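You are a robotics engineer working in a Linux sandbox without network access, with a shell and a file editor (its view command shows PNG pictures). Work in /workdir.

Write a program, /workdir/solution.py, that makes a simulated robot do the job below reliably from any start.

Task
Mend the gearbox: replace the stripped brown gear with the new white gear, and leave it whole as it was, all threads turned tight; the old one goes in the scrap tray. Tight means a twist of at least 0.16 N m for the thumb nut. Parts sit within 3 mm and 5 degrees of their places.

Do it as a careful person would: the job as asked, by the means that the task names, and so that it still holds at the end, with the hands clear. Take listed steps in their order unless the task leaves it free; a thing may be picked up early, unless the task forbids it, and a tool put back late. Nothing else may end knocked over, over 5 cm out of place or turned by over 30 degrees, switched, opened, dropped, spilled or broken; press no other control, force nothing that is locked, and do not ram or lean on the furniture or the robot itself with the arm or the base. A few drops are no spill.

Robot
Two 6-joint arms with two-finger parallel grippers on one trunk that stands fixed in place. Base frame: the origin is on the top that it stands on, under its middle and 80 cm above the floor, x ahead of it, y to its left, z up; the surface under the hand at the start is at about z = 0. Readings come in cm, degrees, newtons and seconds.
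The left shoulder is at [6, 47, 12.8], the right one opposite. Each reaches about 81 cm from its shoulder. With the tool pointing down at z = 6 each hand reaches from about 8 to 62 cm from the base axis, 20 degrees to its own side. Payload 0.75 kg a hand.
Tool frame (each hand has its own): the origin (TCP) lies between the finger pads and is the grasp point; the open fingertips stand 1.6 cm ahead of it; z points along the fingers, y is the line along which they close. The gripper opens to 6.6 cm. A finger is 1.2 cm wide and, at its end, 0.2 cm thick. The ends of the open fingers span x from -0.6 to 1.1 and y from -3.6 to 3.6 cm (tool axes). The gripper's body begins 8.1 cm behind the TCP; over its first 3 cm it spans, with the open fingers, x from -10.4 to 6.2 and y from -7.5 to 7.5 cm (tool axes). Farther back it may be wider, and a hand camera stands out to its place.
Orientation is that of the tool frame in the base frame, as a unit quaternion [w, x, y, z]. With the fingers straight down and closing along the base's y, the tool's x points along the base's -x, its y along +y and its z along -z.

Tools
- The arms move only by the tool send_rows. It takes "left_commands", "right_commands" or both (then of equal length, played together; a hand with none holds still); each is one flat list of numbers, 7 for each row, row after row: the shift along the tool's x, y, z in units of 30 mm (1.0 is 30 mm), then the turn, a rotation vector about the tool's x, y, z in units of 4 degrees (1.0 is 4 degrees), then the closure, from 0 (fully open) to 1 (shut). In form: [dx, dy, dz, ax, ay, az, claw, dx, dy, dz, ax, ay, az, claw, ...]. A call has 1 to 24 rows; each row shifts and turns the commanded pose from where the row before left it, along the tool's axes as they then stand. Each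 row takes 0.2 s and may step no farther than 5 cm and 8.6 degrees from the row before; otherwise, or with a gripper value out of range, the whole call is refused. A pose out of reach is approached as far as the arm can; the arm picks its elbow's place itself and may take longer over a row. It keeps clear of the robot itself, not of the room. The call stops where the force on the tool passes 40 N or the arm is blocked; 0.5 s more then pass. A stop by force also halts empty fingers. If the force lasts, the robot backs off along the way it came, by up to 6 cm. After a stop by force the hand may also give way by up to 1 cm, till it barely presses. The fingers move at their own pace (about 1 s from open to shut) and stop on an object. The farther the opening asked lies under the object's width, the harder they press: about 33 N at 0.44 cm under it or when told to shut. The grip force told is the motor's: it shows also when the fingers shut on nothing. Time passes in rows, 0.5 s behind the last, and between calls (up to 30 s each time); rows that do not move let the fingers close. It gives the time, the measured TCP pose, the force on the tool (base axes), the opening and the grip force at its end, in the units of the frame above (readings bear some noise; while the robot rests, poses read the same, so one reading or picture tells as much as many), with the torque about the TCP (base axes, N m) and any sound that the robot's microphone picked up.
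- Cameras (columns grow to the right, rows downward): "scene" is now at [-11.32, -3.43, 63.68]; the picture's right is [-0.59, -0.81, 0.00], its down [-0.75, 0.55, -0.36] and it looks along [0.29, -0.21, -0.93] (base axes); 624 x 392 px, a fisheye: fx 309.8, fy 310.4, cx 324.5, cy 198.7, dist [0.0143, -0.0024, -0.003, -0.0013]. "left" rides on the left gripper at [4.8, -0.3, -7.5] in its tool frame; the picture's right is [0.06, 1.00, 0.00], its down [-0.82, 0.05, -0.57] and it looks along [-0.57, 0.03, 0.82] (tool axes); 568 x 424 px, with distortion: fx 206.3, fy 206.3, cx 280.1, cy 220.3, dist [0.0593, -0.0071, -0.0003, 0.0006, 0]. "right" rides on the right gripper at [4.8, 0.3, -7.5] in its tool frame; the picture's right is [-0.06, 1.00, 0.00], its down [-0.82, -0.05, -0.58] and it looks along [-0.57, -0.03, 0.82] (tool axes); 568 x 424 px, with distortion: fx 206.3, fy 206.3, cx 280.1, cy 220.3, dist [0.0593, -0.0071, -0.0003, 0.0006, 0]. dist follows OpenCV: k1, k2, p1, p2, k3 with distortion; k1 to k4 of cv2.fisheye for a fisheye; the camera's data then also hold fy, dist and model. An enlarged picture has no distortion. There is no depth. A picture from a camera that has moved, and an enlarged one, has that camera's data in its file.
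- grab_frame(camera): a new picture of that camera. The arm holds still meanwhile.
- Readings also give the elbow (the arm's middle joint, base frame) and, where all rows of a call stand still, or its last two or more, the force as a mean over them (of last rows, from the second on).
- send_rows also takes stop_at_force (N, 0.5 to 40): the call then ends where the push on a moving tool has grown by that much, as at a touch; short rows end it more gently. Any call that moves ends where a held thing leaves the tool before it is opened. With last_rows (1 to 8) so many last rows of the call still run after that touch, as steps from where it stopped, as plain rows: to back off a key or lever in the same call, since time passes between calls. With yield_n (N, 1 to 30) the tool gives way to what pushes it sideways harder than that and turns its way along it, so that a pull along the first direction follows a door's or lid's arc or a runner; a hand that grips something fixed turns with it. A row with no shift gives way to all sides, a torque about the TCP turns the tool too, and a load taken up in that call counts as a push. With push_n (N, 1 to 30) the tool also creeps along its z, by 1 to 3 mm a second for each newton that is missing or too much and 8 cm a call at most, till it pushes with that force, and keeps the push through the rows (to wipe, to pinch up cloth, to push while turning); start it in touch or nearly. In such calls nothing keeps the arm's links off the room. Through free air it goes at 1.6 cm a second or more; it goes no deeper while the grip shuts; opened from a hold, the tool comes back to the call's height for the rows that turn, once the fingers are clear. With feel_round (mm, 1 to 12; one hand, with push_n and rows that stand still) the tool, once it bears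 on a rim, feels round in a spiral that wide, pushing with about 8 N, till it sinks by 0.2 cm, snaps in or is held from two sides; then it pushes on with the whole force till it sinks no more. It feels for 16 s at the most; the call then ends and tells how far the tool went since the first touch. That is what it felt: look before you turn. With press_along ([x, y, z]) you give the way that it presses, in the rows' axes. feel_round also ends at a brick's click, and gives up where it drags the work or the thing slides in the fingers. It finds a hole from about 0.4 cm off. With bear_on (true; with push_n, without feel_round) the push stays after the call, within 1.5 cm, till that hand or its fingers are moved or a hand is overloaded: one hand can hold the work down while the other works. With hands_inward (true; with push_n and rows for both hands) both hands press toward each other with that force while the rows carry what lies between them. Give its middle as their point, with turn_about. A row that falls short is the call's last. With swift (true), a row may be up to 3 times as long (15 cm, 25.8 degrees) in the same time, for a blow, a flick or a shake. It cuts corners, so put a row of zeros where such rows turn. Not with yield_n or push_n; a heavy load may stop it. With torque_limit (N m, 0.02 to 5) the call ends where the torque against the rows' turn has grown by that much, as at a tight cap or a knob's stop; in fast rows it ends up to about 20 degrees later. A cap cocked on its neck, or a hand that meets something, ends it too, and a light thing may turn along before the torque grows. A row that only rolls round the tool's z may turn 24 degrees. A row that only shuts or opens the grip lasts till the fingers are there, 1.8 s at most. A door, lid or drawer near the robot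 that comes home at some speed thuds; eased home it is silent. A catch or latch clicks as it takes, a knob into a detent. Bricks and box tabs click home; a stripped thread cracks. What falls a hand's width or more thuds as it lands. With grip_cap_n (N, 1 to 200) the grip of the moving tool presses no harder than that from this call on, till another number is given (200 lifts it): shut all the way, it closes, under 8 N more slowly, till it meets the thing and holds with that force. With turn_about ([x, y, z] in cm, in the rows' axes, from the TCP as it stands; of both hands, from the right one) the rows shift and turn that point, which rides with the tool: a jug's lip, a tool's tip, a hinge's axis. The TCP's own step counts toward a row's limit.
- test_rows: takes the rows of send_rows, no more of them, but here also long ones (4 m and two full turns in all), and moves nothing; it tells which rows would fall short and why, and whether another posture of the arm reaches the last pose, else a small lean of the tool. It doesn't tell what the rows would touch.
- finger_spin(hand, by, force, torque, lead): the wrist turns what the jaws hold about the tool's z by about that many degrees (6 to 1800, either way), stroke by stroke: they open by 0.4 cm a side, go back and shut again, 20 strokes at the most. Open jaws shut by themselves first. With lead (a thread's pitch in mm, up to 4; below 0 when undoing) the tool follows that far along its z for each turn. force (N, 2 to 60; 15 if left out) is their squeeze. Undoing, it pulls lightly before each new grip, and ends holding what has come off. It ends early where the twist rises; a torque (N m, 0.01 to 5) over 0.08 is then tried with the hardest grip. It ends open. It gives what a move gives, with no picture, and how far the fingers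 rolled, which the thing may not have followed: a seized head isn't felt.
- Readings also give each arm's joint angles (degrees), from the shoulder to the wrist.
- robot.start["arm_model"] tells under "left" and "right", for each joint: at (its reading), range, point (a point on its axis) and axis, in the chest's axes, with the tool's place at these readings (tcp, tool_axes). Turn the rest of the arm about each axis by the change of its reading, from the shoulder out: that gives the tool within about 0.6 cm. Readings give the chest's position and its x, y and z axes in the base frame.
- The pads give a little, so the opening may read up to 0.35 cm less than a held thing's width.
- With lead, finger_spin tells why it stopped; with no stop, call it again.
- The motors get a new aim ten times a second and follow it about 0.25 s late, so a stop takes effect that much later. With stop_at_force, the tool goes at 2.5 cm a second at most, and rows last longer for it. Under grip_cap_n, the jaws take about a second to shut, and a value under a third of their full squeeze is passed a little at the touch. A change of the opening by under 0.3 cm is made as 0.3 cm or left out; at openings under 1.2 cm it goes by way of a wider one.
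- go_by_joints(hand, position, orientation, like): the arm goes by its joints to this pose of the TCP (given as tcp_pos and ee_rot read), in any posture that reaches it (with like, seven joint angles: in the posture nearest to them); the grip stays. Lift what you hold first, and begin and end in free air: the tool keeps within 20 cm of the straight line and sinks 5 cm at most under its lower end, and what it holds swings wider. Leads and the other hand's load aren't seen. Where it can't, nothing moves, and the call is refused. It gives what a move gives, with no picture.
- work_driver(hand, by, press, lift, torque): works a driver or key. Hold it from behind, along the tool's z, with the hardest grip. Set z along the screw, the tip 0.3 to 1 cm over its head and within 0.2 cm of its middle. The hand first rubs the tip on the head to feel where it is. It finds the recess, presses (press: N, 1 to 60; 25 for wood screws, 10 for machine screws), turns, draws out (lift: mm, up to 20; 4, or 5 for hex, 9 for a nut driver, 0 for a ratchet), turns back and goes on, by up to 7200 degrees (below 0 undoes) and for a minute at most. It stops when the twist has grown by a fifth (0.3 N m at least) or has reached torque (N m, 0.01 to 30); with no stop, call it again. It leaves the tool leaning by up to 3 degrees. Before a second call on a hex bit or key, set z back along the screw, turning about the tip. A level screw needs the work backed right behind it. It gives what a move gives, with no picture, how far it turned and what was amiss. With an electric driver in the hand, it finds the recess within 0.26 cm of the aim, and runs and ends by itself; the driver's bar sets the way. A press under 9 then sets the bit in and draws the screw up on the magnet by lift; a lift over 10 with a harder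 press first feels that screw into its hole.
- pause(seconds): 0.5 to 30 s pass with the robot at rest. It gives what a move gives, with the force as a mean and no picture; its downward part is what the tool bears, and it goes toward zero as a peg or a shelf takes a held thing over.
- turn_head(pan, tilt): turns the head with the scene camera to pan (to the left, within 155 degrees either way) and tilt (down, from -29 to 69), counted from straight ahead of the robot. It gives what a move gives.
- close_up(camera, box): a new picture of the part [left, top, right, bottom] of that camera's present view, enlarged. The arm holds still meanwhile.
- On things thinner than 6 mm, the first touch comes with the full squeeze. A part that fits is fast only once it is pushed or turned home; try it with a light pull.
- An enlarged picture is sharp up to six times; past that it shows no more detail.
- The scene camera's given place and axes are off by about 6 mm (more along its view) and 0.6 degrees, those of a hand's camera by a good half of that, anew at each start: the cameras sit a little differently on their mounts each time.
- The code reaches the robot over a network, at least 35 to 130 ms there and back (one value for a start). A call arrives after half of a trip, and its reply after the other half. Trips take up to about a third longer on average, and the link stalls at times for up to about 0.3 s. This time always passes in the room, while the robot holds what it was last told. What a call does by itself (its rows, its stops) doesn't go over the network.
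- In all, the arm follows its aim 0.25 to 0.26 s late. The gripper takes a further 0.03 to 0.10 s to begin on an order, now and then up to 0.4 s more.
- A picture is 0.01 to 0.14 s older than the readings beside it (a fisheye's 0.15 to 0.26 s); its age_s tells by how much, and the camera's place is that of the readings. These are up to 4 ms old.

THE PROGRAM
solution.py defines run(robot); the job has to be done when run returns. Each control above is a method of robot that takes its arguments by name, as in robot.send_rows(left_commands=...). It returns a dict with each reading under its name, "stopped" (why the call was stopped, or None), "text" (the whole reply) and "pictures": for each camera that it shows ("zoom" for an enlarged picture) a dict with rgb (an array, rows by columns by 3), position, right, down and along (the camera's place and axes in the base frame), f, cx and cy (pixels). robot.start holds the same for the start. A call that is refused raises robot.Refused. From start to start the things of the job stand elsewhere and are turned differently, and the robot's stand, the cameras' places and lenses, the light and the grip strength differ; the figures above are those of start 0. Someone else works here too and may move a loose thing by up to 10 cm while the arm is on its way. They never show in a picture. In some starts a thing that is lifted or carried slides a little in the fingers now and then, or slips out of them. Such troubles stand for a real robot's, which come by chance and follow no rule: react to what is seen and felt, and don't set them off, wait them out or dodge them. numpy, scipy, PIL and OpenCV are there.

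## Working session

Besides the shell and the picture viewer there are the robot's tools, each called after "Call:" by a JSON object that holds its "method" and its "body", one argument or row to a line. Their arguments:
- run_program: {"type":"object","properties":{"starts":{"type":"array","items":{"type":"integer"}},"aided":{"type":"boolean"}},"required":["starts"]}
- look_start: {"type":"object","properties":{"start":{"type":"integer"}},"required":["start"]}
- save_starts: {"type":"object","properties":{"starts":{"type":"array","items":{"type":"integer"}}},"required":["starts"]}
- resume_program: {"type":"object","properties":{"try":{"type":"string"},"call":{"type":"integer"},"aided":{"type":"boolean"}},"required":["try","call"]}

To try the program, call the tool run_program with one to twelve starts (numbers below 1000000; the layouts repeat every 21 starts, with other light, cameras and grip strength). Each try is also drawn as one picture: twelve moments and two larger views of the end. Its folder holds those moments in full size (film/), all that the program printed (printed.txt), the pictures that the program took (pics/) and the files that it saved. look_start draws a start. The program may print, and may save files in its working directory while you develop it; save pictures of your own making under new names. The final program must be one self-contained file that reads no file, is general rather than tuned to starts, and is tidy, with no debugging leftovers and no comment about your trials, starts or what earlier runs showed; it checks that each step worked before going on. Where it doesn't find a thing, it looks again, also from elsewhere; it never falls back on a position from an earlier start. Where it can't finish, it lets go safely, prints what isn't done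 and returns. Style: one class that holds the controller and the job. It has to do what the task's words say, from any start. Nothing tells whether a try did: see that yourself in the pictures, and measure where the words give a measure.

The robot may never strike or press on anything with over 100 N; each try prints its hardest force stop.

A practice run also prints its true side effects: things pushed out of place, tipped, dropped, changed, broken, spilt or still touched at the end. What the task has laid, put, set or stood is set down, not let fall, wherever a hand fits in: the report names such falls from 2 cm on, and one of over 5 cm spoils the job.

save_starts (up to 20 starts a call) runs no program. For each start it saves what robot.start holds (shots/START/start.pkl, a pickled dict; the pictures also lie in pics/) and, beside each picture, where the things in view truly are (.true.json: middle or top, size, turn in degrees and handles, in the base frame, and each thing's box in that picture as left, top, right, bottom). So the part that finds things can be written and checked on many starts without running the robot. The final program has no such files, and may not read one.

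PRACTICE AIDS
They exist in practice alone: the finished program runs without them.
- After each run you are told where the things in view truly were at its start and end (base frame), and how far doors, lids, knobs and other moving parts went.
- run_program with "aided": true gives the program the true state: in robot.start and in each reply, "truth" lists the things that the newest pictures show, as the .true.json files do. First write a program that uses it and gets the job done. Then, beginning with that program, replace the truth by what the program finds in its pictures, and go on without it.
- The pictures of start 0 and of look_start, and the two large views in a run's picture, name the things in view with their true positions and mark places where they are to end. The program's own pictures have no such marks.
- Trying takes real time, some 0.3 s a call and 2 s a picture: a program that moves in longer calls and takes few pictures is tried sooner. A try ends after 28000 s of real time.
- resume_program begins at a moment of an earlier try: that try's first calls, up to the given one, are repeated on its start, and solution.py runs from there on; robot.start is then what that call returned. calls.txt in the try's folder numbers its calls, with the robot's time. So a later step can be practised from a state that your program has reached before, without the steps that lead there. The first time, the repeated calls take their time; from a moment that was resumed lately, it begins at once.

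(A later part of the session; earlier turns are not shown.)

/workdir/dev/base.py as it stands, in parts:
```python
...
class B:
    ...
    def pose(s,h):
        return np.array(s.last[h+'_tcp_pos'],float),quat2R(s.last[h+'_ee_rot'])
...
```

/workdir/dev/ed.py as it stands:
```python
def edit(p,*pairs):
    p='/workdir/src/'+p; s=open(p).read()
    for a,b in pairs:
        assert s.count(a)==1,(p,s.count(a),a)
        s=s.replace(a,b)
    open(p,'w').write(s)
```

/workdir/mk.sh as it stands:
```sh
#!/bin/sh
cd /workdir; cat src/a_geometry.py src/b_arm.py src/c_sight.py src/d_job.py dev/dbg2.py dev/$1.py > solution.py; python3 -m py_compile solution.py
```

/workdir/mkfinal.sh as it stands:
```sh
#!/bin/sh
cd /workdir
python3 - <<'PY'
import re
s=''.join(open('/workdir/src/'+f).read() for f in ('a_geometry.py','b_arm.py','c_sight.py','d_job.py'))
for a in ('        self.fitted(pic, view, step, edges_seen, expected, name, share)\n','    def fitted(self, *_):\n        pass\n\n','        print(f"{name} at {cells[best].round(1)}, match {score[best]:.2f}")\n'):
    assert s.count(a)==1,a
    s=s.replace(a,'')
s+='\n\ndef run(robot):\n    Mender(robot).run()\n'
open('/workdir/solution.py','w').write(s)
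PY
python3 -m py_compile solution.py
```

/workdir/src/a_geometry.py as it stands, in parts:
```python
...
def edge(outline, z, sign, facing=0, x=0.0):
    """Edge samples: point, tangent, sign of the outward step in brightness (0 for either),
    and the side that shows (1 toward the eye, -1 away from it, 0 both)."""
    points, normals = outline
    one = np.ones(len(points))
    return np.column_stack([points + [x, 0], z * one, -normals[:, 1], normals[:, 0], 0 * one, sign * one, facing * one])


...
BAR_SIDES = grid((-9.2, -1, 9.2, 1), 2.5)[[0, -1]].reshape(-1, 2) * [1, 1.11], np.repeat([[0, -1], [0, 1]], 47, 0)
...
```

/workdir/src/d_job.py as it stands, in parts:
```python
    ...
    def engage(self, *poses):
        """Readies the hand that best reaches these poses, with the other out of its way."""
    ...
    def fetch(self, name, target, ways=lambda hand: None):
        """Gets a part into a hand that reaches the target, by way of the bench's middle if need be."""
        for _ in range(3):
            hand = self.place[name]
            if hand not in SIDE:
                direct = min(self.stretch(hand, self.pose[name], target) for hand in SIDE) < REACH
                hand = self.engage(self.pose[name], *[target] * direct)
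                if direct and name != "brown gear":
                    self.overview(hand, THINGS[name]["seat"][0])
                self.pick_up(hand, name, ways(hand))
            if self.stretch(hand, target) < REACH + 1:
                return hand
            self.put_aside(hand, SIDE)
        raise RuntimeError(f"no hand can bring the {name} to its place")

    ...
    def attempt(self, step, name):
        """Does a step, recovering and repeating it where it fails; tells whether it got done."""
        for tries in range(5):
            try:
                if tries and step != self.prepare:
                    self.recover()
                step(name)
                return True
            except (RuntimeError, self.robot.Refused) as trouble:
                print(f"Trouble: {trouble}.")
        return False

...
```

```bash
cd /workdir; cat src/c_sight.py; cat dev/dbg2.py dev/e14.py
```

```text
    # ------------------------------------------------------------ what is where

    def held(self, hand):
        return next((name for name, place in self.place.items() if place == hand), None)

    def seat(self, name):
        """A part's pose on the gearbox, in the gearbox's frame."""
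        x, z = THINGS[name]["seat"]
        return upright(x, 0, z + self.rise[name], self.mesh if "gear" in name else 0)

    def where(self, name):
        place = self.place[name]
        if place == "gearbox":
            return self.pose["gearbox"] @ self.seat(name)
        return self.tool(place) @ self.pose[name] if place in SIDE else self.pose[name]

    def leave(self, name, place="table"):
        """Notes that a held part now lies under the hand."""
        pose = self.where(name)
        self.pose[name] = upright(*pose[:2, 3], 0.4 if place == "tray" else 0, yaw_of(pose))
        self.place[name] = place
        self.found.add(name)
        self.doubt(name, [0.3, 0.3, 0.03], [0.1, 0.1, 3])

    def lose(self, name):
        """Notes where a part that left the fingers has fallen: down its pins, or onto the bench."""
        x, y, z = (inv(self.pose["gearbox"]) @ self.where(name))[:3, 3]
        if np.hypot(x - THINGS[name]["seat"][0], y) < 0.3 and z < THINGS[name]["pins"] + 0.1:
            self.place[name] = "gearbox"
        else:
            self.leave(name)

    def doubt(self, name, shift, turn, afresh=True):
        """Sets, or adds to, the uncertainty of a pose: cm along and degrees about its axes."""
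        slot = self.slot[name]
        if afresh:
            self.spread[slot, :] = self.spread[:, slot] = 0
        self.spread[slot, slot] += np.diag(np.r_[np.ones(3) * shift, np.ones(3) * turn * DEG] ** 2)

    def view(self, hand, name):
        """Pose of a thing (or of the fingers) in a hand's camera, and how the unknowns move it."""
        tool, jacobian = self.forward(hand, self.joints(hand))
        camera = tool @ self.pose[hand + " camera"]
        thing = tool if name == "fingers" else self.where(name)

        def seen_from_thing(pose):
            turn, place = (inv(thing) @ pose)[:3, :3], (inv(thing) @ pose)[:3, 3]
            return np.block([[turn, np.cross(place, turn.T).T], [0 * turn, turn]])

        slope = np.zeros((6, len(self.spread)))
        slope[:, self.slot[hand + " camera"]] = -seen_from_thing(camera)
        if name != "fingers":
            slope[:, self.slot[name]] = np.eye(6)
            if self.place[name] != hand:
                slope[:, self.slot[hand]] = -seen_from_thing(frame(position=tool[:3, 3])) @ jacobian
        return inv(camera) @ thing, slope

    def vagueness(self, hand, name):
        """How far a thing's place may be off, sideways, as a hand's camera would see it."""
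        slope = self.view(hand, name)[1]
        return np.sqrt((slope @ self.spread @ slope.T).diagonal()[:2].max())

    def learn(self, slope, step, information):
        expected = slope @ self.spread @ slope.T + 1e-10 * np.eye(6)
        gain = self.spread @ slope.T @ inv(expected)
        self.spread -= gain @ (expected - inv(inv(expected) + information)) @ gain.T
        self.spread = (self.spread + self.spread.T) / 2
        change = gain @ step
        for name, slot in self.slot.items():
            if name in SIDE:
                self.offset[name] += change[slot]
            else:
                self.pose[name] = self.pose[name] @ motion(change[slot])

    def outline(self, name):
        """The edges that a thing shows as it now stands."""
        if name == "gearbox" == self.place["bar"]:
            return np.vstack([THINGS[name]["edges"], BAR_FACE + [*self.seat("bar")[:3, 3], 0, 0, 0, 0, 0]])
        return GEAR_FACE if name == "brown gear" and self.place[name] != "table" else THINGS[name]["edges"]

    def measure(self, hand, pic, name, enough=0.55):
        """Fits a thing's edges in a hand's picture and learns from the fit, if it is good."""
        view, slope = self.view(hand, name)
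        expected = slope @ self.spread @ slope.T + 1e-10 * np.eye(6)
        mount, opening = self.pose[hand + " camera"], self.now[hand + "_grip_width"]
        edges = finger_edges(opening) if name == "fingers" else self.outline(name)
        screens = [(inv(self.where(other)) @ self.where(name), THINGS[other]["solids"])
                   for other in THINGS if name != "fingers" and self.place[other] in (*SIDE, "table", "gearbox")]

        def edges_seen(view):
            eye = inv(view)[:3, 3]
            ray = eye - edges[:, :3]
            points = carry(view, edges[:, :3])
            shown = edges[:, 7] * (ray[:, 0] * edges[:, 4] - ray[:, 1] * edges[:, 3]) * np.sign(eye[2]) >= 0
            shown &= (points[:, 2] > 2) & inside(pic, project(pic, points))
            if screens:
                shown &= ~fingers_hide(carry(mount, points), mount[:3, 3], opening)
            for pose, solids in screens:
                shown &= ~hides(solids, carry(pose, edges[:, :3]), carry(pose, eye))
            return edges[shown]

        seen = edges_seen(view)
        if len(seen) < 12:
            return False
        zoom, sigma = pic["f"] / np.linalg.norm(view[:3, 3]), np.sqrt(expected.diagonal())
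        loose, fine = 3 * sigma[:2].max(), 2.0 if "dist" in pic else 3.0
        start, reach = np.zeros(6), min(loose * zoom, 40)
        if name != "fingers" and reach > 2 * fine:
            scale, turns = THINGS[name]["scale"], self.turns(name, 3 * sigma[5])
            cells, score, turn = search([(pic, view)], seen, loose * np.array([-1, -1, 1, 1]), turns, scale)
            best = np.unravel_index(score.argmax(), score.shape)
            start, reach = np.r_[cells[best], 0, 0, 0, turn[best]], min(reach, 2 * zoom / scale)
        reaches = np.geomspace(max(reach, 2 * fine), fine, 6)
        nudges = [sign * np.diag(1.3 * sigma)[k] for k in (5, 2, 0, 1) for sign in (1, -1)]
        fits = []
        for guess in (start, 0 * start, *(start + nudge for nudge in nudges)):
            step, information, share = fit_edges(pic, view, guess, edges_seen, expected, reaches)
            fits.append((share - 0.01 * step @ np.linalg.solve(expected, step), share, step, information))
            if share > 0.88:
                break
        _, share, step, information = max(fits, key=lambda fit: fit[0])
        self.fitted(pic, view, step, edges_seen, expected, name, share)
        if share < enough:
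            return False
        self.learn(slope, step, information)
        return True

    def fitted(self, *_):
        pass

    @staticmethod
    def turns(name, most):
        """The turns at which to try a thing's edges."""
        thing = THINGS[name]
        most = min(most, thing["period"] / 2)
        n = int(most * thing["scale"] * sum(thing["span"]) / 1.2 + 0.5)
        return np.arange(-n, n + 1) * most / (n + 0.5)

    def picture(self, camera, box=None):
        if box is None:
            return self.call("grab_frame", camera=camera)["pictures"][camera]
        return self.call("close_up", camera=camera, box=[int(v) for v in box])["pictures"]["zoom"]

    def box_round(self, camera, points):
        """The part of a camera's picture that shows these points of its frame."""
        pic = self.robot.start["pictures"][camera]
        pixels = project(pic, points).clip(0, pic["rgb"].shape[1::-1])
        return [*pixels.min(0), *pixels.max(0)]

    def look(self, hand, name):
        """Measures a thing with a hand's camera, the small ones enlarged."""
        length, radius = THINGS[name]["span"]
        if length:
            return self.measure(hand, self.picture(hand), name)
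        ring = edge(circle(radius + 0.8 + 2 * self.vagueness(hand, name), 1), 1, 0)[:, :3]
        box = self.box_round(hand, carry(self.view(hand, name)[0], ring))
        return min(box[2] - box[0], box[3] - box[1]) > 20 and self.measure(hand, self.picture(hand, box), name)

    def sees(self, hand, name):
        """Measures a thing that may have shifted since it was last seen; tells whether it could."""
        for shift, turn in ((0.04, 0.3), (0.25, 3), (0.6, 8)):
            if self.place[name] == hand:
                self.doubt(name, shift * np.array([1, 0.3, 1]), turn * np.array([0.5, 2, 0.5]), afresh=False)
            else:
                self.doubt(name, [shift, shift, 0], [0, 0, turn / 2], afresh=False)
            if self.look(hand, name):
                return True
        return False

    def see(self, hand, name):
        if not self.sees(hand, name):
            self.vain[name].append(self.where(name)[:2, 3])
            raise RuntimeError(f"the {name} isn't seen where it should be")

    def shots_from_head(self):
        """Enlarged pictures of the bench's two halves, each with its view of the base frame."""
        for hand in SIDE:
            self.park(hand)
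        self.call("turn_head", pan=0, tilt=68.5)
        eye = inv(camera_pose(self.picture("scene")))
        shots = []
        for side in SIDE.values():
            half = grid((BENCH[0], 0, BENCH[2], BENCH[3] + 3), 1).reshape(-1, 2) * [1, side] - [0, 2 * side]
            pic = self.picture("scene", self.box_round("scene", carry(eye, np.pad(half, ((0, 0), (0, 1))))))
            shots.append((pic, inv(camera_pose(pic))))
        return shots

    def shots_from_hand(self, hand):
        """Pictures all round from a hand held high, taken over its fingers."""
        shots = []
        for yaw in np.array([-135, -45, 45, 135]) * DEG:
            self.travel(hand, pointing_down(18, 16 * SIDE[hand], 20, yaw - 70 * DEG * SIDE[hand]))
            pic = self.picture(hand, (90, 0, 480, 230))
            shots.append((pic, inv(self.tool(hand) @ self.pose[hand + " camera"])))
        self.park(hand)
        return shots

    def survey(self):
        """Finds the loose things and the free room on the bench."""
        shots = self.shots_from_head()
        bare = self.tints(shots)["light"].astype(np.uint8)
        self.clearance = cv2.distanceTransform(np.pad(bare[1:-1, 1:-1], 1), cv2.DIST_L2, 5) / 2
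        missing = [name for name in THINGS if self.place[name] == "table" and not self.find(name, shots)]
        for hand in SIDE:
            if missing and not self.held(hand):
                shots = self.shots_from_hand(hand)
                missing = [name for name in missing if not self.find(name, shots)]
        for name in set(missing) - self.found:
            raise RuntimeError(f"the {name} isn't found")

    @staticmethod
    def tints(shots):
        """Masks of the bench's plan, two cells to the cm."""
        cells = grid(BENCH, 2)
        shade = np.zeros((*cells.shape[:2], 3), np.float32)
        for pic, view in shots:
            colour, shown = plan(pic, view, cells, 1.0)
            shade[shown] = colour[shown] / np.percentile(colour[shown], 65, axis=0)
        redness = shade[..., 0] / (shade[..., 1:].max(2) + 1e-3)
        return dict(light=shade.min(2) > 0.62, dark=shade.min(2) < 0.62, any=shade.max(2) > 0,
                    red=redness > 1.7, brown=(redness > 1.15) & (redness < 2))

    @staticmethod
    def on_plan(image, points):
        return sample(image.astype(np.float32), 2 * (np.atleast_3d(points.T).T.reshape(-1, points.shape[-2], 2) - BENCH[:2]))

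    def find(self, name, shots):
        """Searches the bench for a thing, rather near where it last lay and rather not where a
        hand has looked for it in vain; tells whether it is there."""
        thing, known = THINGS[name], self.pose[name]
        edges = np.vstack([thing["edges"], *[edge(BAR_SIDES, 5.7, -1)] * (name == "gearbox" == self.place["bar"])])
        cells, score, turn = search(shots, edges, BENCH, self.turns(name, np.pi), thing["scale"])
        size = int(2 * thing["span"][1]) | 1
        score += 0.4 * (self.on_plan(cv2.blur(self.tints(shots)[thing["tint"]] * 1.0, (size, size)), cells) - 1)
        if name in self.found:
            score -= 0.004 * np.linalg.norm(cells - known[:2, 3], axis=2).clip(0, 15)
        for spot in self.vain[name]:
            score -= 0.08 * (np.linalg.norm(cells - spot, axis=2) < 3)
        score[self.from_robot(cells) < thing["span"][1]] = 0
        for other in NUTS:
            if name in NUTS and other != name:
                score[np.linalg.norm(cells - self.where(other)[:2, 3], axis=2) < 1.5] = 0
        best = np.unravel_index(score.argmax(), score.shape)
        print(f"{name} at {cells[best].round(1)}, match {score[best]:.2f}")
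        if score[best] < thing["match"]:
            return False
        self.pose[name] = upright(*cells[best], 0, yaw_of(known) + wrap(turn[best] - yaw_of(known), thing["period"]))
        self.doubt(name, [1.1, 1.1, 0.02], [0.05, 0.05, 3])
        if name == "gearbox" and name not in self.found:
            self.orient(shots)
        self.found.add(name)
        return True

    def from_robot(self, points):
        """Distance from points of the bench to where the mast and the arms' feet hide it."""
        feet = [np.linalg.norm(points - self.model[hand]["point"][0][:2], axis=-1) - 11 for hand in SIDE]
        return np.min([np.hypot(points[..., 0].clip(0), points[..., 1]) - 4.5, *feet], axis=0)

    def orient(self, shots):
        """Turns the gearbox's frame so that the brass pinion and the brown gear lie at -x."""
        cells = grid((-8, -2.6, 8, 2.6), 4)
        lean = 0
        for pic, view in shots:
            colour, shown = plan(pic, view @ self.pose["gearbox"], cells, TEETH_TOP)
            warmth = np.log(colour[..., 0] / colour[..., 2])
            lean += ((warmth - np.median(warmth) - 0.15).clip(0) * cells[..., 0])[shown].sum()
        if lean > 0:
            self.pose["gearbox"] = self.pose["gearbox"] @ upright(yaw=np.pi)

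    def room(self, points, but=None):
        """Distance from points of the bench to the nearest thing."""
        room = self.on_plan(self.clearance, points).reshape(points.shape[:-1]) if but is None else np.inf
        for name, thing in THINGS.items():
            if self.place[name] == "table" and name != but:
                length, radius = thing["span"]
                x, y = np.moveaxis((points - self.pose[name][:2, 3]) @ self.pose[name][:2, :2], -1, 0)
                room = np.minimum(room, np.hypot((abs(x) - length).clip(0), y) - radius)
        return room

    def free_spot(self, span, near, hands):
        """A bare place for a footprint, near a pose and in easy reach of these hands."""
        length, radius = span
        cells = grid((0, -36, 30, 36), 1)
        cost = np.linalg.norm(cells - near[:2, 3], axis=2) + 6 * (14 - np.linalg.norm(cells, axis=2)).clip(0)
        for hand in hands:
            reach = np.linalg.norm(cells - self.model[hand]["point"][0][:2], axis=2)
            cost += (reach - 46).clip(0) + 100 * (reach - REACH).clip(0) + 20 * (22 - reach).clip(0)
        options = []
        for yaw in np.arange(0, 180 if length else 1, 15) * DEG:
            points = [cells + t * np.array([np.cos(yaw), np.sin(yaw)]) for t in np.linspace(-length, length, 13)]
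            gap = np.min([self.room(p) for p in points], axis=0) - radius
            crowding = 200 * (1 - gap).clip(0) + 8 * (2.5 - gap).clip(0) + 8 * (5 - self.room(cells)).clip(0)
            shared = 2 * (8 - np.min([abs(p[..., 1]) for p in points], axis=0)).clip(0) if len(hands) == 1 else 0
            total = cost + crowding + shared
            best = np.unravel_index(total.argmin(), total.shape)
            options.append((total[best], *cells[best], yaw))
        _, x, y, yaw = min(options)
        return upright(x, y, 0, yaw)

    def easiest(self, hand, poses, name=None):
        """Of these tool poses over the bench, the one that best suits the wrist, leaves the
        fingers room, and turns the hand's long side away from the mast."""
        def cost(pose):
            x, y = pose[:2, 3]
            roll = abs(self.roll_at(hand, pose))
            fingers = self.room(carry(pose, [[PAD, 2.8, 0], [PAD, -2.8, 0]])[:, :2], name or "").min()
            mast = max(0, 14 - np.hypot(x, y)) * abs(wrap(yaw_of(pose) - np.arctan2(y, x))) ** 2
            return roll + 100 * (roll > ROLL) + 2 * max(0, 2.5 - fingers) + mast
        return min(poses, key=cost)

import pickle, os, traceback, sys
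np.set_printoptions(precision=2, suppress=True, linewidth=200)
LOG=open('dev.txt','w',buffering=1)
def note(*a,**k): __import__('builtins').print(*a,**k,file=LOG)
def print(*a,**k):
    note(*a)
    if not str(a[0]).endswith(tuple('0123456789')) : __import__('builtins').print(*a)
class Dev(Mender):
    log=[]; chatty=False
    def __init__(self,robot,state=None,later=None):
        self.ncall=0
        if state:
            self.robot=robot; self.now=dict(robot.start); d=pickle.load(open('/workdir/runs/'+state,'rb')); robot.start['pictures']=d.pop('pics'); self.__dict__.update(d)
            if later:
                d=pickle.load(open('/workdir/runs/'+later,'rb'))[0]; d.pop('now'); self.__dict__.update(d)
            self.__dict__.setdefault('found',set(THINGS))
        else: super().__init__(robot)
    def keep(self,tag=''):
        d={k:v for k,v in self.__dict__.items() if k not in('robot','now')}; d['pics']=self.robot.start['pictures']
        pickle.dump(d,open('state_%d.pkl'%self.ncall,'wb')); note('KEPT',tag,self.ncall,'t',self.now['t'])
    def call(self,name,**k):
        r=super().call(name,**k); self.ncall+=1
        self.log.append((name,k,{a:b for a,b in r.items() if a!='pictures'}))
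        extra=[l for l in r['text'].split('\n') if not l.startswith(('t:','left','right','chest','head','taken')) and 'times; it has' not in l]
        if r['stopped'] or extra: note('  >>',self.ncall,name,(' | '.join(extra) or r['stopped'])[:130])
        return r
    def state(self):
        d={k:v for k,v in self.__dict__.items() if k not in('robot','clearance')}; d['now']={k:v for k,v in self.now.items() if k!='pictures'}; return d
    def measure(self,hand,pic,name,*a):
        pickle.dump((self.state(),hand,pic,name),open('m_%03d.pkl'%self.ncall,'wb'))
        return super().measure(hand,pic,name,*a)
    def find(self,name,shots):
        f='f_%03d.pkl'%self.ncall
        if not os.path.exists(f): pickle.dump((self.state(),shots),open(f,'wb'))
        r=super().find(name,shots); self.tr(name.split()[-1]); return r
    def fitted(self,pic,view,step,edges_seen,expected,name,share):
        view=view@motion(step); edges=edges_seen(view)
        note('[%d] %-10s n %3d share %.2f surprise %.1f'%(self.ncall,name,len(edges),share,np.sqrt(step@np.linalg.solve(expected,step))),step/np.repeat([1,DEG],3))
        im=np.ascontiguousarray(pic['rgb'][...,::-1]); im=cv2.resize(im,None,fx=1.5,fy=1.5,interpolation=cv2.INTER_CUBIC)
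        for u in (project(pic,carry(view,edges[:,:3]))+.5)*1.5-.5: cv2.circle(im,(int(u[0]*16),int(u[1]*16)),18,(255,0,255),-1,cv2.LINE_AA,4)
        cv2.imwrite('fit_%03d_%s.jpg'%(self.ncall,name.replace(' ','_')),im)
    def ease(self,hand,goal,*a):
        n=self.ncall; r=super().ease(hand,goal,*a); m=self.tool(hand)[:3,3]-goal[:3,3]
        note('[%d] ease'%self.ncall,self.held(hand),'to z %.2f'%goal[2,3],'left',m,'calls',self.ncall-n,'F',self.now[hand+'_force']); return r
    def settle(self,hand,goal,within=.05,tries=8):
        n=self.ncall; super().settle(hand,goal,within,tries); m=self.tool(hand)[:3,3]-goal[:3,3]
        if within<.06 or self.chatty: note('[%d] settle'%self.ncall,m,'yaw %.2f'%(wrap(yaw_of(self.tool(hand))-yaw_of(goal))/DEG),'calls',self.ncall-n)
    def stroke(self,hand,name,roll,**k):
        y=[(t['yaw'],t['centre'][2]) for t in self.now.get('truth',[]) if 'nut' in t['name'] and np.linalg.norm(t['centre'][:2]-self.where(name)[:2,3])<4]
        a=self.roll(hand)/DEG; r=super().stroke(hand,name,roll,**k)
        note('[%d] stroke'%self.ncall,name,'%.0f -> %.0f'%(a,self.roll(hand)/DEG),r,'rise %.2f'%self.rise[name],'tip %.2f'%((inv(self.pose['gearbox'])@self.tool(hand))[2,3]-7.3),'w',self.now[hand+'_grip_width'],'T',self.now[hand+'_wrist_torque'][2],'F',self.now[hand+'_force'],'before',y); return r
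    def tr(self,*names):
        for t in self.now.get('truth',[]):
            if any(n in t['name'] for n in names) and 'centre' in t: note('      truth',t['name'],t['centre'],t.get('yaw'),t.get('tilt'))
    def dump(self): pickle.dump(self.log,open('log.pkl','wb'))
    def attempt(self,step,name):
        note('=====',step.__name__,name); r=super().attempt(step,name); self.keep(step.__name__); return r
    def recover(self):
        self.keep('before recover'); super().recover()
def guarded(s,f):
    try: f()
    except Exception: traceback.print_exc(file=sys.stdout); traceback.print_exc(file=LOG); s.keep('failed')
    finally: s.dump()
class Dev3(Dev):
    def height_on_gearbox(self,name):
        r=super().height_on_gearbox(name); note('HEIGHT',name,'felt %.2f'%r); return r

def run(robot):
    s=Dev3(robot); guarded(s,s.run)
```

```bash
cd /workdir; cp -r src src_v3; python3 - <<'EOF'
exec(open('/workdir/dev/ed.py').read())
edit('src/d_job.py',
("""                hand = self.engage(self.pose[name], *[target] * direct)
""","""                hand = self.engage(self.pose[name], target) if direct else self.engage(self.pose[name])
"""))
edit('src/c_sight.py',
("""        edges = np.vstack([thing["edges"], *[edge(BAR_SIDES, 5.7, -1)] * (name == "gearbox" == self.place["bar"])])
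""","""        edges = thing["edges"]
        if name == "gearbox" == self.place["bar"]:
            edges = np.vstack([edges, edge(BAR_SIDES, 5.7, -1)])
"""))
EOF
cat dev/ed.py; grep -n "direct" src/d_job.py; grep -n "BAR_SIDES, 5.7" src/c_sight.py; ./mk.sh e14
```

```text
def edit(p,*pairs):
    p='/workdir/src/'+p; s=open(p).read()
    for a,b in pairs:
        assert s.count(a)==1,(p,s.count(a),a)
        s=s.replace(a,b)
    open(p,'w').write(s)
140:                direct = min(self.stretch(hand, self.pose[name], target) for hand in SIDE) < REACH
141:                hand = self.engage(self.pose[name], *[target] * direct)
142:                if direct and name != "brown gear":
232:        edges = np.vstack([thing["edges"], *[edge(BAR_SIDES, 5.7, -1)] * (name == "gearbox" == self.place["bar"])])Traceback (most recent call last):
  File "<stdin>", line 2, in <module>
  File "<string>", line 2, in edit
FileNotFoundError: [Errno 2] No such file or directory: '/workdir/src/src/d_job.py'
```

```bash
cd /workdir; python3 - <<'EOF'
exec(open('/workdir/dev/ed.py').read())
edit('d_job.py',
("""                hand = self.engage(self.pose[name], *[target] * direct)
""","""                hand = self.engage(self.pose[name], target) if direct else self.engage(self.pose[name])
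"""))
edit('c_sight.py',
("""        edges = np.vstack([thing["edges"], *[edge(BAR_SIDES, 5.7, -1)] * (name == "gearbox" == self.place["bar"])])
""","""        edges = thing["edges"]
        if name == "gearbox" == self.place["bar"]:
            edges = np.vstack([edges, edge(BAR_SIDES, 5.7, -1)])
"""))
EOF
grep -n "direct" src/d_job.py; grep -n "BAR_SIDES, 5.7" src/c_sight.py; ./mk.sh e14; grep -c "target\] \* direct" solution.py
```

```text
140:                direct = min(self.stretch(hand, self.pose[name], target) for hand in SIDE) < REACH
141:                hand = self.engage(self.pose[name], target) if direct else self.engage(self.pose[name])
142:                if direct and name != "brown gear":
234:            edges = np.vstack([edges, edge(BAR_SIDES, 5.7, -1)])
0
```

Call:
{"method": "run_program", "body": {
  "starts": [101,105,108,110],
  "aided": true
}}

```text
start 101: the program ran to its end; ended at 713 s after 500 calls; force stops 0; side effects: none; picture: runs/024_start101/film.png
truly, at the start (base frame, cm): gearbox base middle [14.1, -21.5, 3.4], turned -104.0 degrees; brass pinion middle [15.5, -16.3, 3.5], turned -104.0 degrees; white gear middle [21.2, 14.2, 1.2], turned -99.0 degrees; black output wheel middle [13.2, -25.2, 3.5], turned -104.0 degrees; bearing bar middle [14.1, -21.5, 5.3], turned -104.0 degrees; thumb nut middle [16.3, -13.0, 6.4], turned -104.0 degrees; thumb nut middle [11.9, -30.1, 6.4], turned -104.0 degrees; stripped brown gear middle [14.5, -20.0, 3.5], turned -97.0 degrees; scrap tray top [0.0, -21.0, 0.4], turned -90.0 degrees; spray bottle trigger middle [38.7, -49.1, 22.5], turned to -0.0 degrees (shut 0.0, open 20.0); dowel pin middle [41.6, 39.1, 2.9], turned -90.0 degrees; dowel pin middle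 [36.4, 39.1, 2.9], turned -90.0 degrees; dowel pin middle [41.6, 33.9, 2.9], turned -90.0 degrees; dowel pin middle [36.4, 33.9, 2.9], turned -90.0 degrees; pin stand middle [39.0, 36.5, 0.9], turned -90.0 degrees; spray bottle middle [40.0, -52.5, 13.5], turned -70.0 degrees
truly, at the end (base frame, cm): gearbox base middle [14.1, -21.5, 3.4], turned -104.0 degrees; brass pinion middle [15.5, -16.3, 3.5], turned -104.0 degrees; white gear middle [14.5, -20.0, 3.5], turned -112.0 degrees; black output wheel middle [13.2, -25.2, 3.5], turned -104.0 degrees; bearing bar middle [14.1, -21.6, 5.3], turned -105.0 degrees; thumb nut middle [16.3, -13.0, 6.3], turned -163.0 degrees; thumb nut middle [11.9, -30.1, 6.3], turned -159.0 degrees; stripped brown gear middle [0.0, -21.1, 1.6], turned -75.0 degrees; scrap tray top [0.0, -21.0, 0.4], turned -90.0 degrees; dowel pin middle [36.4, 33.9, 2.9], turned -90.0 degrees; dowel pin middle [36.4, 39.1, 2.9], turned -90.0 degrees; pin stand middle [39.0, 36.5, 0.9], turned -90.0 degrees; dowel pin middle [41.6, 33.9, 2.9], turned -90.0 degrees; sponge middle [26.0, -52.0, 1.6]; dowel pin middle [41.6, 39.1, 2.9], turned -90.0 degrees; steel parts dish middle [39.0, -29.0, 2.1], turned -90.0 degrees
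truly, parts that move: spray bottle trigger turns from 0 (shut) to 20 (open) degrees: -0 at the start, -0 to -0 on the way, -0 at the end; bench scale tare button slides from 0 (shut) to 2 (open) mm: -0 at the start, -0 to -0 on the way, -0 at the end
The gearbox is mended.

start 105: the program ran to its end; ended at 795 s after 557 calls; force stops 0; side effects: none; picture: runs/024_start105/film.png
truly, at the start (base frame, cm): gearbox base middle [19.4, -9.4, 3.4], turned -101.0 degrees; brass pinion middle [20.5, -4.1, 3.5], turned -101.0 degrees; white gear middle [15.1, 19.3, 1.2], turned 13.0 degrees; black output wheel middle [18.7, -13.1, 3.5], turned -101.0 degrees; bearing bar middle [19.4, -9.4, 5.3], turned -101.0 degrees; thumb nut middle [21.2, -0.8, 6.4], turned -101.0 degrees; thumb nut middle [17.7, -18.0, 6.4], turned -101.0 degrees; stripped brown gear middle [19.7, -7.8, 3.5], turned -94.0 degrees; scrap tray top [0.0, -21.0, 0.4], turned -90.0 degrees; spray bottle trigger middle [38.7, -49.1, 22.5], turned to -0.0 degrees (shut 0.0, open 20.0); dowel pin middle [41.6, 39.1, 2.9], turned -90.0 degrees; dowel pin middle [36.4, 39.1, 2.9], turned -90.0 degrees; dowel pin middle [41.6, 33.9, 2.9], turned -90.0 degrees; dowel pin middle [36.4, 33.9, 2.9], turned -90.0 degrees; pin stand middle [39.0, 36.5, 0.9], turned -90.0 degrees; spray bottle middle [40.0, -52.5, 13.5], turned -70.0 degrees
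truly, at the end (base frame, cm): gearbox base middle [19.4, -9.4, 3.4], turned -101.0 degrees; brass pinion middle [20.5, -4.1, 3.5], turned -102.0 degrees; white gear middle [19.7, -7.9, 3.5], turned -17.0 degrees; black output wheel middle [18.7, -13.1, 3.5], turned -102.0 degrees; bearing bar middle [19.4, -9.5, 5.3], turned -101.0 degrees; thumb nut middle [21.2, -0.8, 6.3], turned -102.0 degrees; thumb nut middle [17.7, -18.0, 6.3], turned -156.0 degrees; stripped brown gear middle [0.0, -21.0, 1.6], turned -70.0 degrees; scrap tray top [0.0, -21.0, 0.4], turned -90.0 degrees; dowel pin middle [36.4, 33.9, 2.9], turned -90.0 degrees; dowel pin middle [36.4, 39.1, 2.9], turned -90.0 degrees; pin stand middle [39.0, 36.5, 0.9], turned -90.0 degrees; dowel pin middle [41.6, 33.9, 2.9], turned -90.0 degrees; sponge middle [26.0, -52.0, 1.6]; dowel pin middle [41.6, 39.1, 2.9], turned -90.0 degrees; steel parts dish middle [39.0, -29.0, 2.1], turned -90.0 degrees
truly, parts that move: spray bottle trigger turns from 0 (shut) to 20 (open) degrees: -0 at the start, -0 to -0 on the way, -0 at the end; bench scale tare button slides from 0 (shut) to 2 (open) mm: -0 at the start, -0 to -0 on the way, -0 at the end
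Trouble: the brown gear slipped out of the fingers.
The gearbox is mended.

start 108: the program ran to its end; ended at 751 s after 541 calls; force stops 0; side effects: none; picture: runs/024_start108/film.png
truly, at the start (base frame, cm): gearbox base middle [18.6, 5.0, 3.4], turned -71.0 degrees; brass pinion middle [16.8, 10.1, 3.5], turned -71.0 degrees; white gear middle [6.3, 26.6, 1.2], turned 45.0 degrees; black output wheel middle [19.9, 1.4, 3.5], turned -71.0 degrees; bearing bar middle [18.6, 5.0, 5.3], turned -71.0 degrees; thumb nut middle [15.7, 13.3, 6.4], turned -71.0 degrees; thumb nut middle [21.5, -3.4, 6.4], turned -71.0 degrees; stripped brown gear middle [18.1, 6.5, 3.5], turned -63.0 degrees; scrap tray top [0.0, -16.0, 0.4], turned -90.0 degrees; bench scale tare button middle [33.9, -10.5, 1.9], slid to -0.0 (shut 0.0, open 0.2); bench scale middle [42.5, -5.0, 0.9], turned -90.0 degrees; usb stick middle [34.0, 25.0, 0.4], turned -94.0 degrees; usb stick middle [39.5, 24.5, 0.4], turned -85.0 degrees; usb stick middle [34.5, 14.5, 0.4], turned -87.0 degrees; dowel pin middle [36.4, 38.9, 2.9], turned -90.0 degrees; usb stick middle [40.0, 15.0, 0.4], turned -96.0 degrees
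truly, at the end (base frame, cm): gearbox base middle [18.6, 5.0, 3.4], turned -71.0 degrees; brass pinion middle [16.8, 10.1, 3.5], turned -71.0 degrees; white gear middle [18.1, 6.5, 3.5], turned 71.0 degrees; black output wheel middle [19.9, 1.4, 3.5], turned -71.0 degrees; bearing bar middle [18.6, 5.0, 5.3], turned -71.0 degrees; thumb nut middle [15.7, 13.3, 6.3], turned -146.0 degrees; thumb nut middle [21.5, -3.3, 6.3], turned -86.0 degrees; stripped brown gear middle [-0.7, -16.1, 1.6], turned 60.0 degrees; scrap tray top [0.0, -16.0, 0.4], turned -90.0 degrees; spray bottle trigger middle [38.7, -44.1, 22.5], turned to -0.0 degrees (shut 0.0, open 20.0); dowel pin middle [36.4, 38.9, 2.9], turned -90.0 degrees; sponge middle [26.0, -47.0, 1.6]; spray bottle middle [40.0, -47.5, 13.5], turned -70.0 degrees; usb stick middle [34.0, 25.0, 0.4], turned -94.0 degrees; dowel pin middle [41.6, 38.9, 2.9], turned -90.0 degrees; pin stand middle [39.0, 41.5, 0.9], turned -90.0 degrees
truly, parts that move: bench scale tare button slides from 0 (shut) to 2 (open) mm: -0 at the start, -0 to -0 on the way, -0 at the end; spray bottle trigger turns from 0 (shut) to 20 (open) degrees: -0 at the start, -0 to -0 on the way, -0 at the end
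The gearbox is mended.

start 110: the program ran to its end; ended at 724 s after 528 calls; force stops 0; side effects: none; picture: runs/024_start110/film.png
truly, at the start (base frame, cm): gearbox base middle [21.3, 9.7, 3.4], turned -85.0 degrees; brass pinion middle [20.8, 15.1, 3.5], turned -85.0 degrees; white gear middle [1.0, 17.7, 1.2], turned -66.0 degrees; black output wheel middle [21.6, 5.9, 3.5], turned -85.0 degrees; bearing bar middle [21.3, 9.7, 5.3], turned -85.0 degrees; thumb nut middle [20.5, 18.4, 6.4], turned -85.0 degrees; thumb nut middle [22.1, 0.9, 6.4], turned -85.0 degrees; stripped brown gear middle [21.1, 11.3, 3.5], turned -77.0 degrees; scrap tray top [0.0, -21.0, 0.4], turned -90.0 degrees; bench scale tare button middle [33.9, -15.5, 1.9], slid to -0.0 (shut 0.0, open 0.2); bench scale middle [42.5, -10.0, 0.9], turned -90.0 degrees; usb stick middle [34.5, 9.5, 0.4], turned -87.0 degrees; usb stick middle [40.0, 10.0, 0.4], turned -96.0 degrees; dowel pin middle [36.4, 33.9, 2.9], turned -90.0 degrees; usb stick middle [45.5, 10.0, 0.4], turned -82.0 degrees; dowel pin middle [36.4, 39.1, 2.9], turned -90.0 degrees
truly, at the end (base frame, cm): gearbox base middle [21.3, 9.7, 3.4], turned -85.0 degrees; brass pinion middle [20.8, 15.1, 3.5], turned -85.0 degrees; white gear middle [21.1, 11.3, 3.5], turned -47.0 degrees; black output wheel middle [21.6, 5.9, 3.5], turned -85.0 degrees; bearing bar middle [21.2, 9.7, 5.3], turned -85.0 degrees; thumb nut middle [20.4, 18.4, 6.3], turned 156.0 degrees; thumb nut middle [22.1, 0.9, 6.3], turned 172.0 degrees; stripped brown gear middle [0.1, -21.1, 1.6], turned -61.0 degrees; scrap tray top [0.0, -21.0, 0.4], turned -90.0 degrees; dowel pin middle [36.4, 33.9, 2.9], turned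 -90.0 degrees; dowel pin middle [36.4, 39.1, 2.9], turned -90.0 degrees; sponge middle [26.0, -52.0, 1.6]; steel parts dish middle [39.0, -29.0, 2.1], turned -90.0 degrees; pin stand middle [39.0, 36.5, 0.9], turned -90.0 degrees; dowel pin middle [41.6, 33.9, 2.9], turned -90.0 degrees; dowel pin middle [41.6, 39.1, 2.9], turned -90.0 degrees
truly, parts that move: bench scale tare button slides from 0 (shut) to 2 (open) mm: -0 at the start, -0 to -0 on the way, -0 at the end; spray bottle trigger turns from 0 (shut) to 20 (open) degrees: -0 at the start, -0 to -0 on the way, -0 at the end
The gearbox is mended.
```

```bash
cd /workdir; for s in 101 105 108 110; do echo == $s; grep -h "stroke" runs/024_start$s/dev.txt | awk '{print}' | grep -o "tip [-0-9.]*" | sort -k2 -n | head -3 | tr '\n' ' '; echo; grep -h HEIGHT runs/024_start$s/dev.txt | tr '\n' ';'; echo; done; grep -n -B14 -A25 "slipped" runs/024_start105/dev.txt | cut -c1-190
```

```text
== 101
tip 0.24 tip 0.24 tip 0.24 
HEIGHT white gear felt 4.60;HEIGHT white gear felt 2.36;HEIGHT bar felt 5.86;HEIGHT bar felt 4.93;HEIGHT first nut felt 6.36;HEIGHT second nut felt 6.37;
== 105
tip 0.27 tip 0.31 tip 0.33 
HEIGHT white gear felt 5.54;HEIGHT white gear felt 4.55;HEIGHT white gear felt 2.40;HEIGHT bar felt 5.94;HEIGHT bar felt 4.95;HEIGHT first nut felt 6.33;HEIGHT second nut felt 6.33;
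== 108
tip 0.31 tip 0.31 tip 0.31 
HEIGHT white gear felt 4.52;HEIGHT white gear felt 2.39;HEIGHT bar felt 5.95;HEIGHT bar felt 4.96;HEIGHT first nut felt 6.36;HEIGHT second nut felt 6.30;
== 110
tip 0.24 tip 0.25 tip 0.25 
HEIGHT white gear felt 4.69;HEIGHT white gear felt 2.41;HEIGHT bar felt 6.08;HEIGHT bar felt 4.98;HEIGHT first nut felt 6.36;HEIGHT second nut felt 6.31;
56-KEPT take_off 177 t 264.0
57-===== take_off bar
58-[182] gearbox    n 223 share 0.99 surprise 0.9 [ 0.23 -0.02 -0.06 -0.14 -0.19 -0.24]
59-[185] ease None to z 6.68 left [-0.01 -0.01  0.08] calls 1 F [0.7, 1.4, 1.3]
60-[187] ease bar to z 9.56 left [-0.06 -0.1  -0.45] calls 1 F [-0.2, -0.5, -4.0]
61-[191] ease bar to z 2.52 left [0.01 0.01 0.01] calls 1 F [1.1, 1.0, 1.8]
62-  >> 192 send_rows stopped in row 5 (right hand): the force on the tool changed by as much as was asked; the commanded pose now lies on the row's lin
63-[192] ease bar to z 1.72 left [-0.02  0.09  0.14] calls 1 F [0.4, 0.0, -0.4]
64-[195] bar        n 151 share 0.94 surprise 0.2 [ 0.03  0.01  0.03  0.04  0.1  -0.04]
65-KEPT take_off 195 t 288.4
66-===== scrap brown gear
67-[200] gearbox    n  89 share 1.00 surprise 0.2 [ 0.07 -0.   -0.04 -0.02 -0.1  -0.02]
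68-[203] ease None to z 5.20 left [-0.01 -0.03  0.03] calls 1 F [1.1, 1.2, 1.4]
69-  >> 205 send_rows stopped in row 10 (right hand): the held thing left the tool; the commanded pose is now the measured one
70:Trouble: the brown gear slipped out of the fingers.
71-KEPT before recover 205 t 301.4
72-gearbox at [19.2 -9.6], match 0.67
73-      truth gearbox base [19.4, -9.4, 3.4] -101.0 0
74-tray at [ -0.  -21.2], match 0.78
75-bar at [ 26.2 -22.3], match 0.80
76-      truth bearing bar [26.7, -22.3, 0.4] -91.0 0
77-first nut at [  8.6 -11. ], match 0.74
78-      truth thumb nut [8.9, -10.9, 0.7] -110.0 0
79-      truth thumb nut [14.7, -25.2, 0.7] -130.0 0
80-second nut at [ 14.2 -25. ], match 0.65
81-      truth thumb nut [8.9, -10.9, 0.7] -110.0 0
82-      truth thumb nut [14.7, -25.2, 0.7] -130.0 0
83-white gear at [14.9 19. ], match 0.68
84-      truth gearbox base [19.4, -9.4, 3.4] -101.0 0
85-      truth white gear [15.1, 19.3, 1.2] 13.0 0
86-      truth stripped brown gear [19.8, -7.8, 3.5] -93.0 0
87-[217] gearbox    n 120 share 0.99 surprise 1.6 [-0.48  0.15  0.    0.01  0.08  4.76]
88-[220] gearbox    n  87 share 1.00 surprise 0.4 [-0.04  0.01  0.01  0.    0.03  0.06]
89-[224] ease None to z 5.20 left [-0.    0.01  0.08] calls 1 F [0.1, -0.1, 1.9]
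90-[226] ease brown gear to z 9.28 left [-0.07 -0.13 -0.39] calls 1 F [-0.2, 0.5, -3.4]
91-[229] tray       n  87 share 0.98 surprise 1.2 [-0.05 -0.45 -0.22 -0.15  0.3   2.05]
92-[232] ease brown gear to z 4.04 left [ 0.02  0.04 -0.02] calls 1 F [-1.1, 1.0, 0.9]
93-  >> 233 send_rows stopped in row 4 (right hand): the force on the tool changed by as much as was asked; the commanded pose now lies on the row's lin
94-  >> 234 send_rows stopped in row 2 (right hand): the force on the tool changed by as much as was asked; the commanded pose now lies on the row's lin
95-[234] ease brown gear to z 3.24 left [0.01 0.06 0.38] calls 2 F [-0.1, 2.5, 1.6]
```

View /workdir/runs/024_start105/film.png

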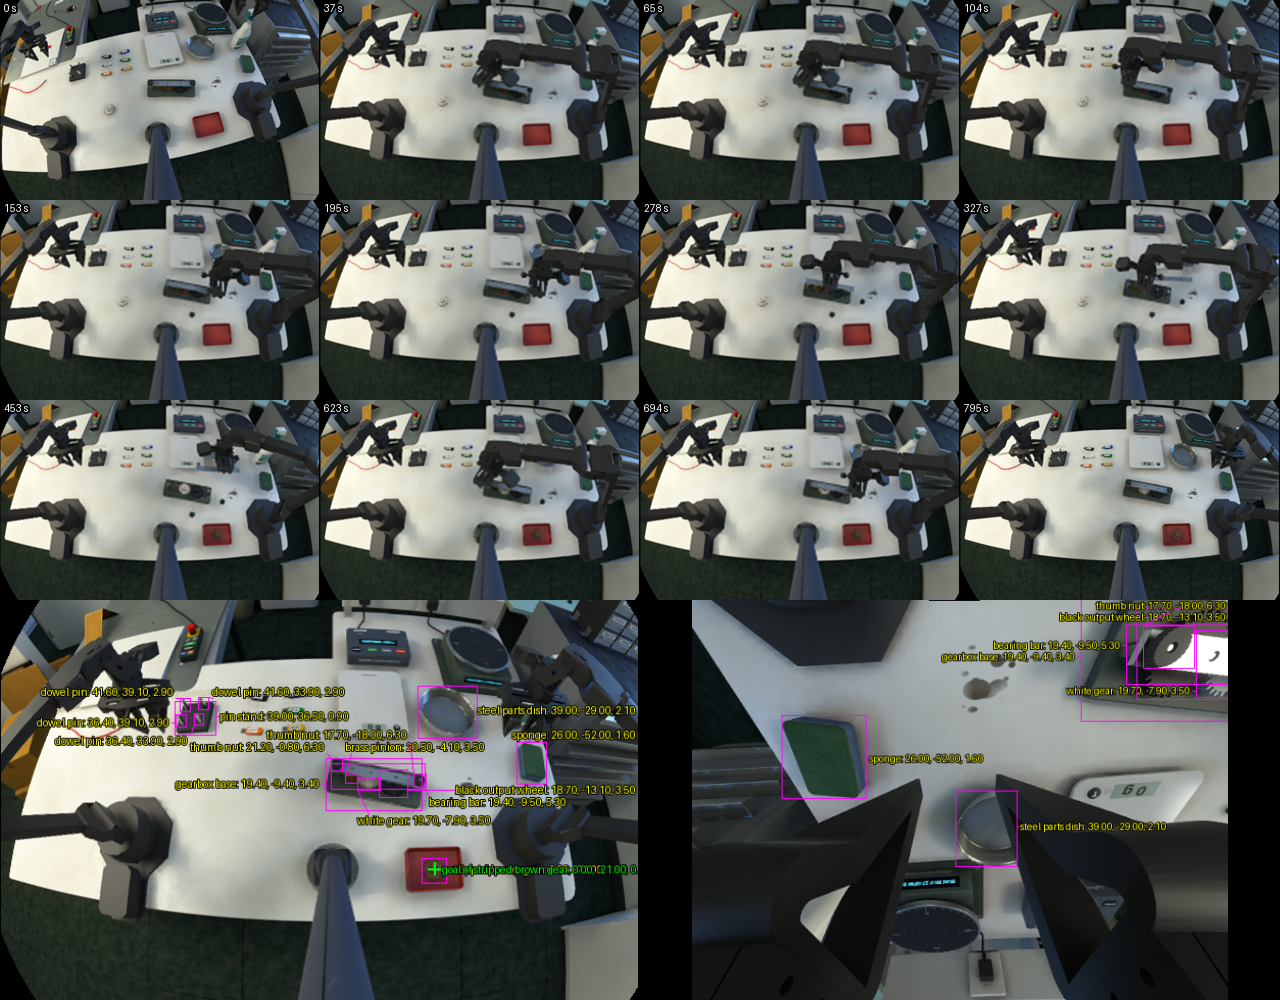

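```bash
cd /workdir; python3 - <<'EOF'
exec(open('/workdir/dev/ed.py').read())
edit('d_job.py',
("""            except (RuntimeError, self.robot.Refused) as trouble:
""","""            except (RuntimeError, np.linalg.LinAlgError, cv2.error, self.robot.Refused) as trouble:
"""))
EOF
./mkfinal.sh; tail -30 solution.py
```

```text
        for hand in SIDE:
            if self.held(hand):
                self.put_aside(hand)

    def attempt(self, step, name):
        """Does a step, recovering and repeating it where it fails; tells whether it got done."""
        for tries in range(5):
            try:
                if tries and step != self.prepare:
                    self.recover()
                step(name)
                return True
            except (RuntimeError, np.linalg.LinAlgError, cv2.error, self.robot.Refused) as trouble:
                print(f"Trouble: {trouble}.")
        return False

    def run(self):
        steps = [(self.prepare, "parts"), *((self.take_off, name) for name in (*NUTS, "bar")),
                 (self.scrap, "brown gear"), (self.fit, "white gear"), (self.fit, "bar"),
                 *((self.fasten, name) for name in NUTS), (self.finish, "job")]
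        for i, (step, name) in enumerate(steps):
            if not self.attempt(step, name):
                print("Not done:", ", ".join(f"{step.__name__} {name}" for step, name in steps[i:]))
                self.attempt(self.finish, None)
                return
        print("The gearbox is mended.")


def run(robot):
    Mender(robot).run()
```

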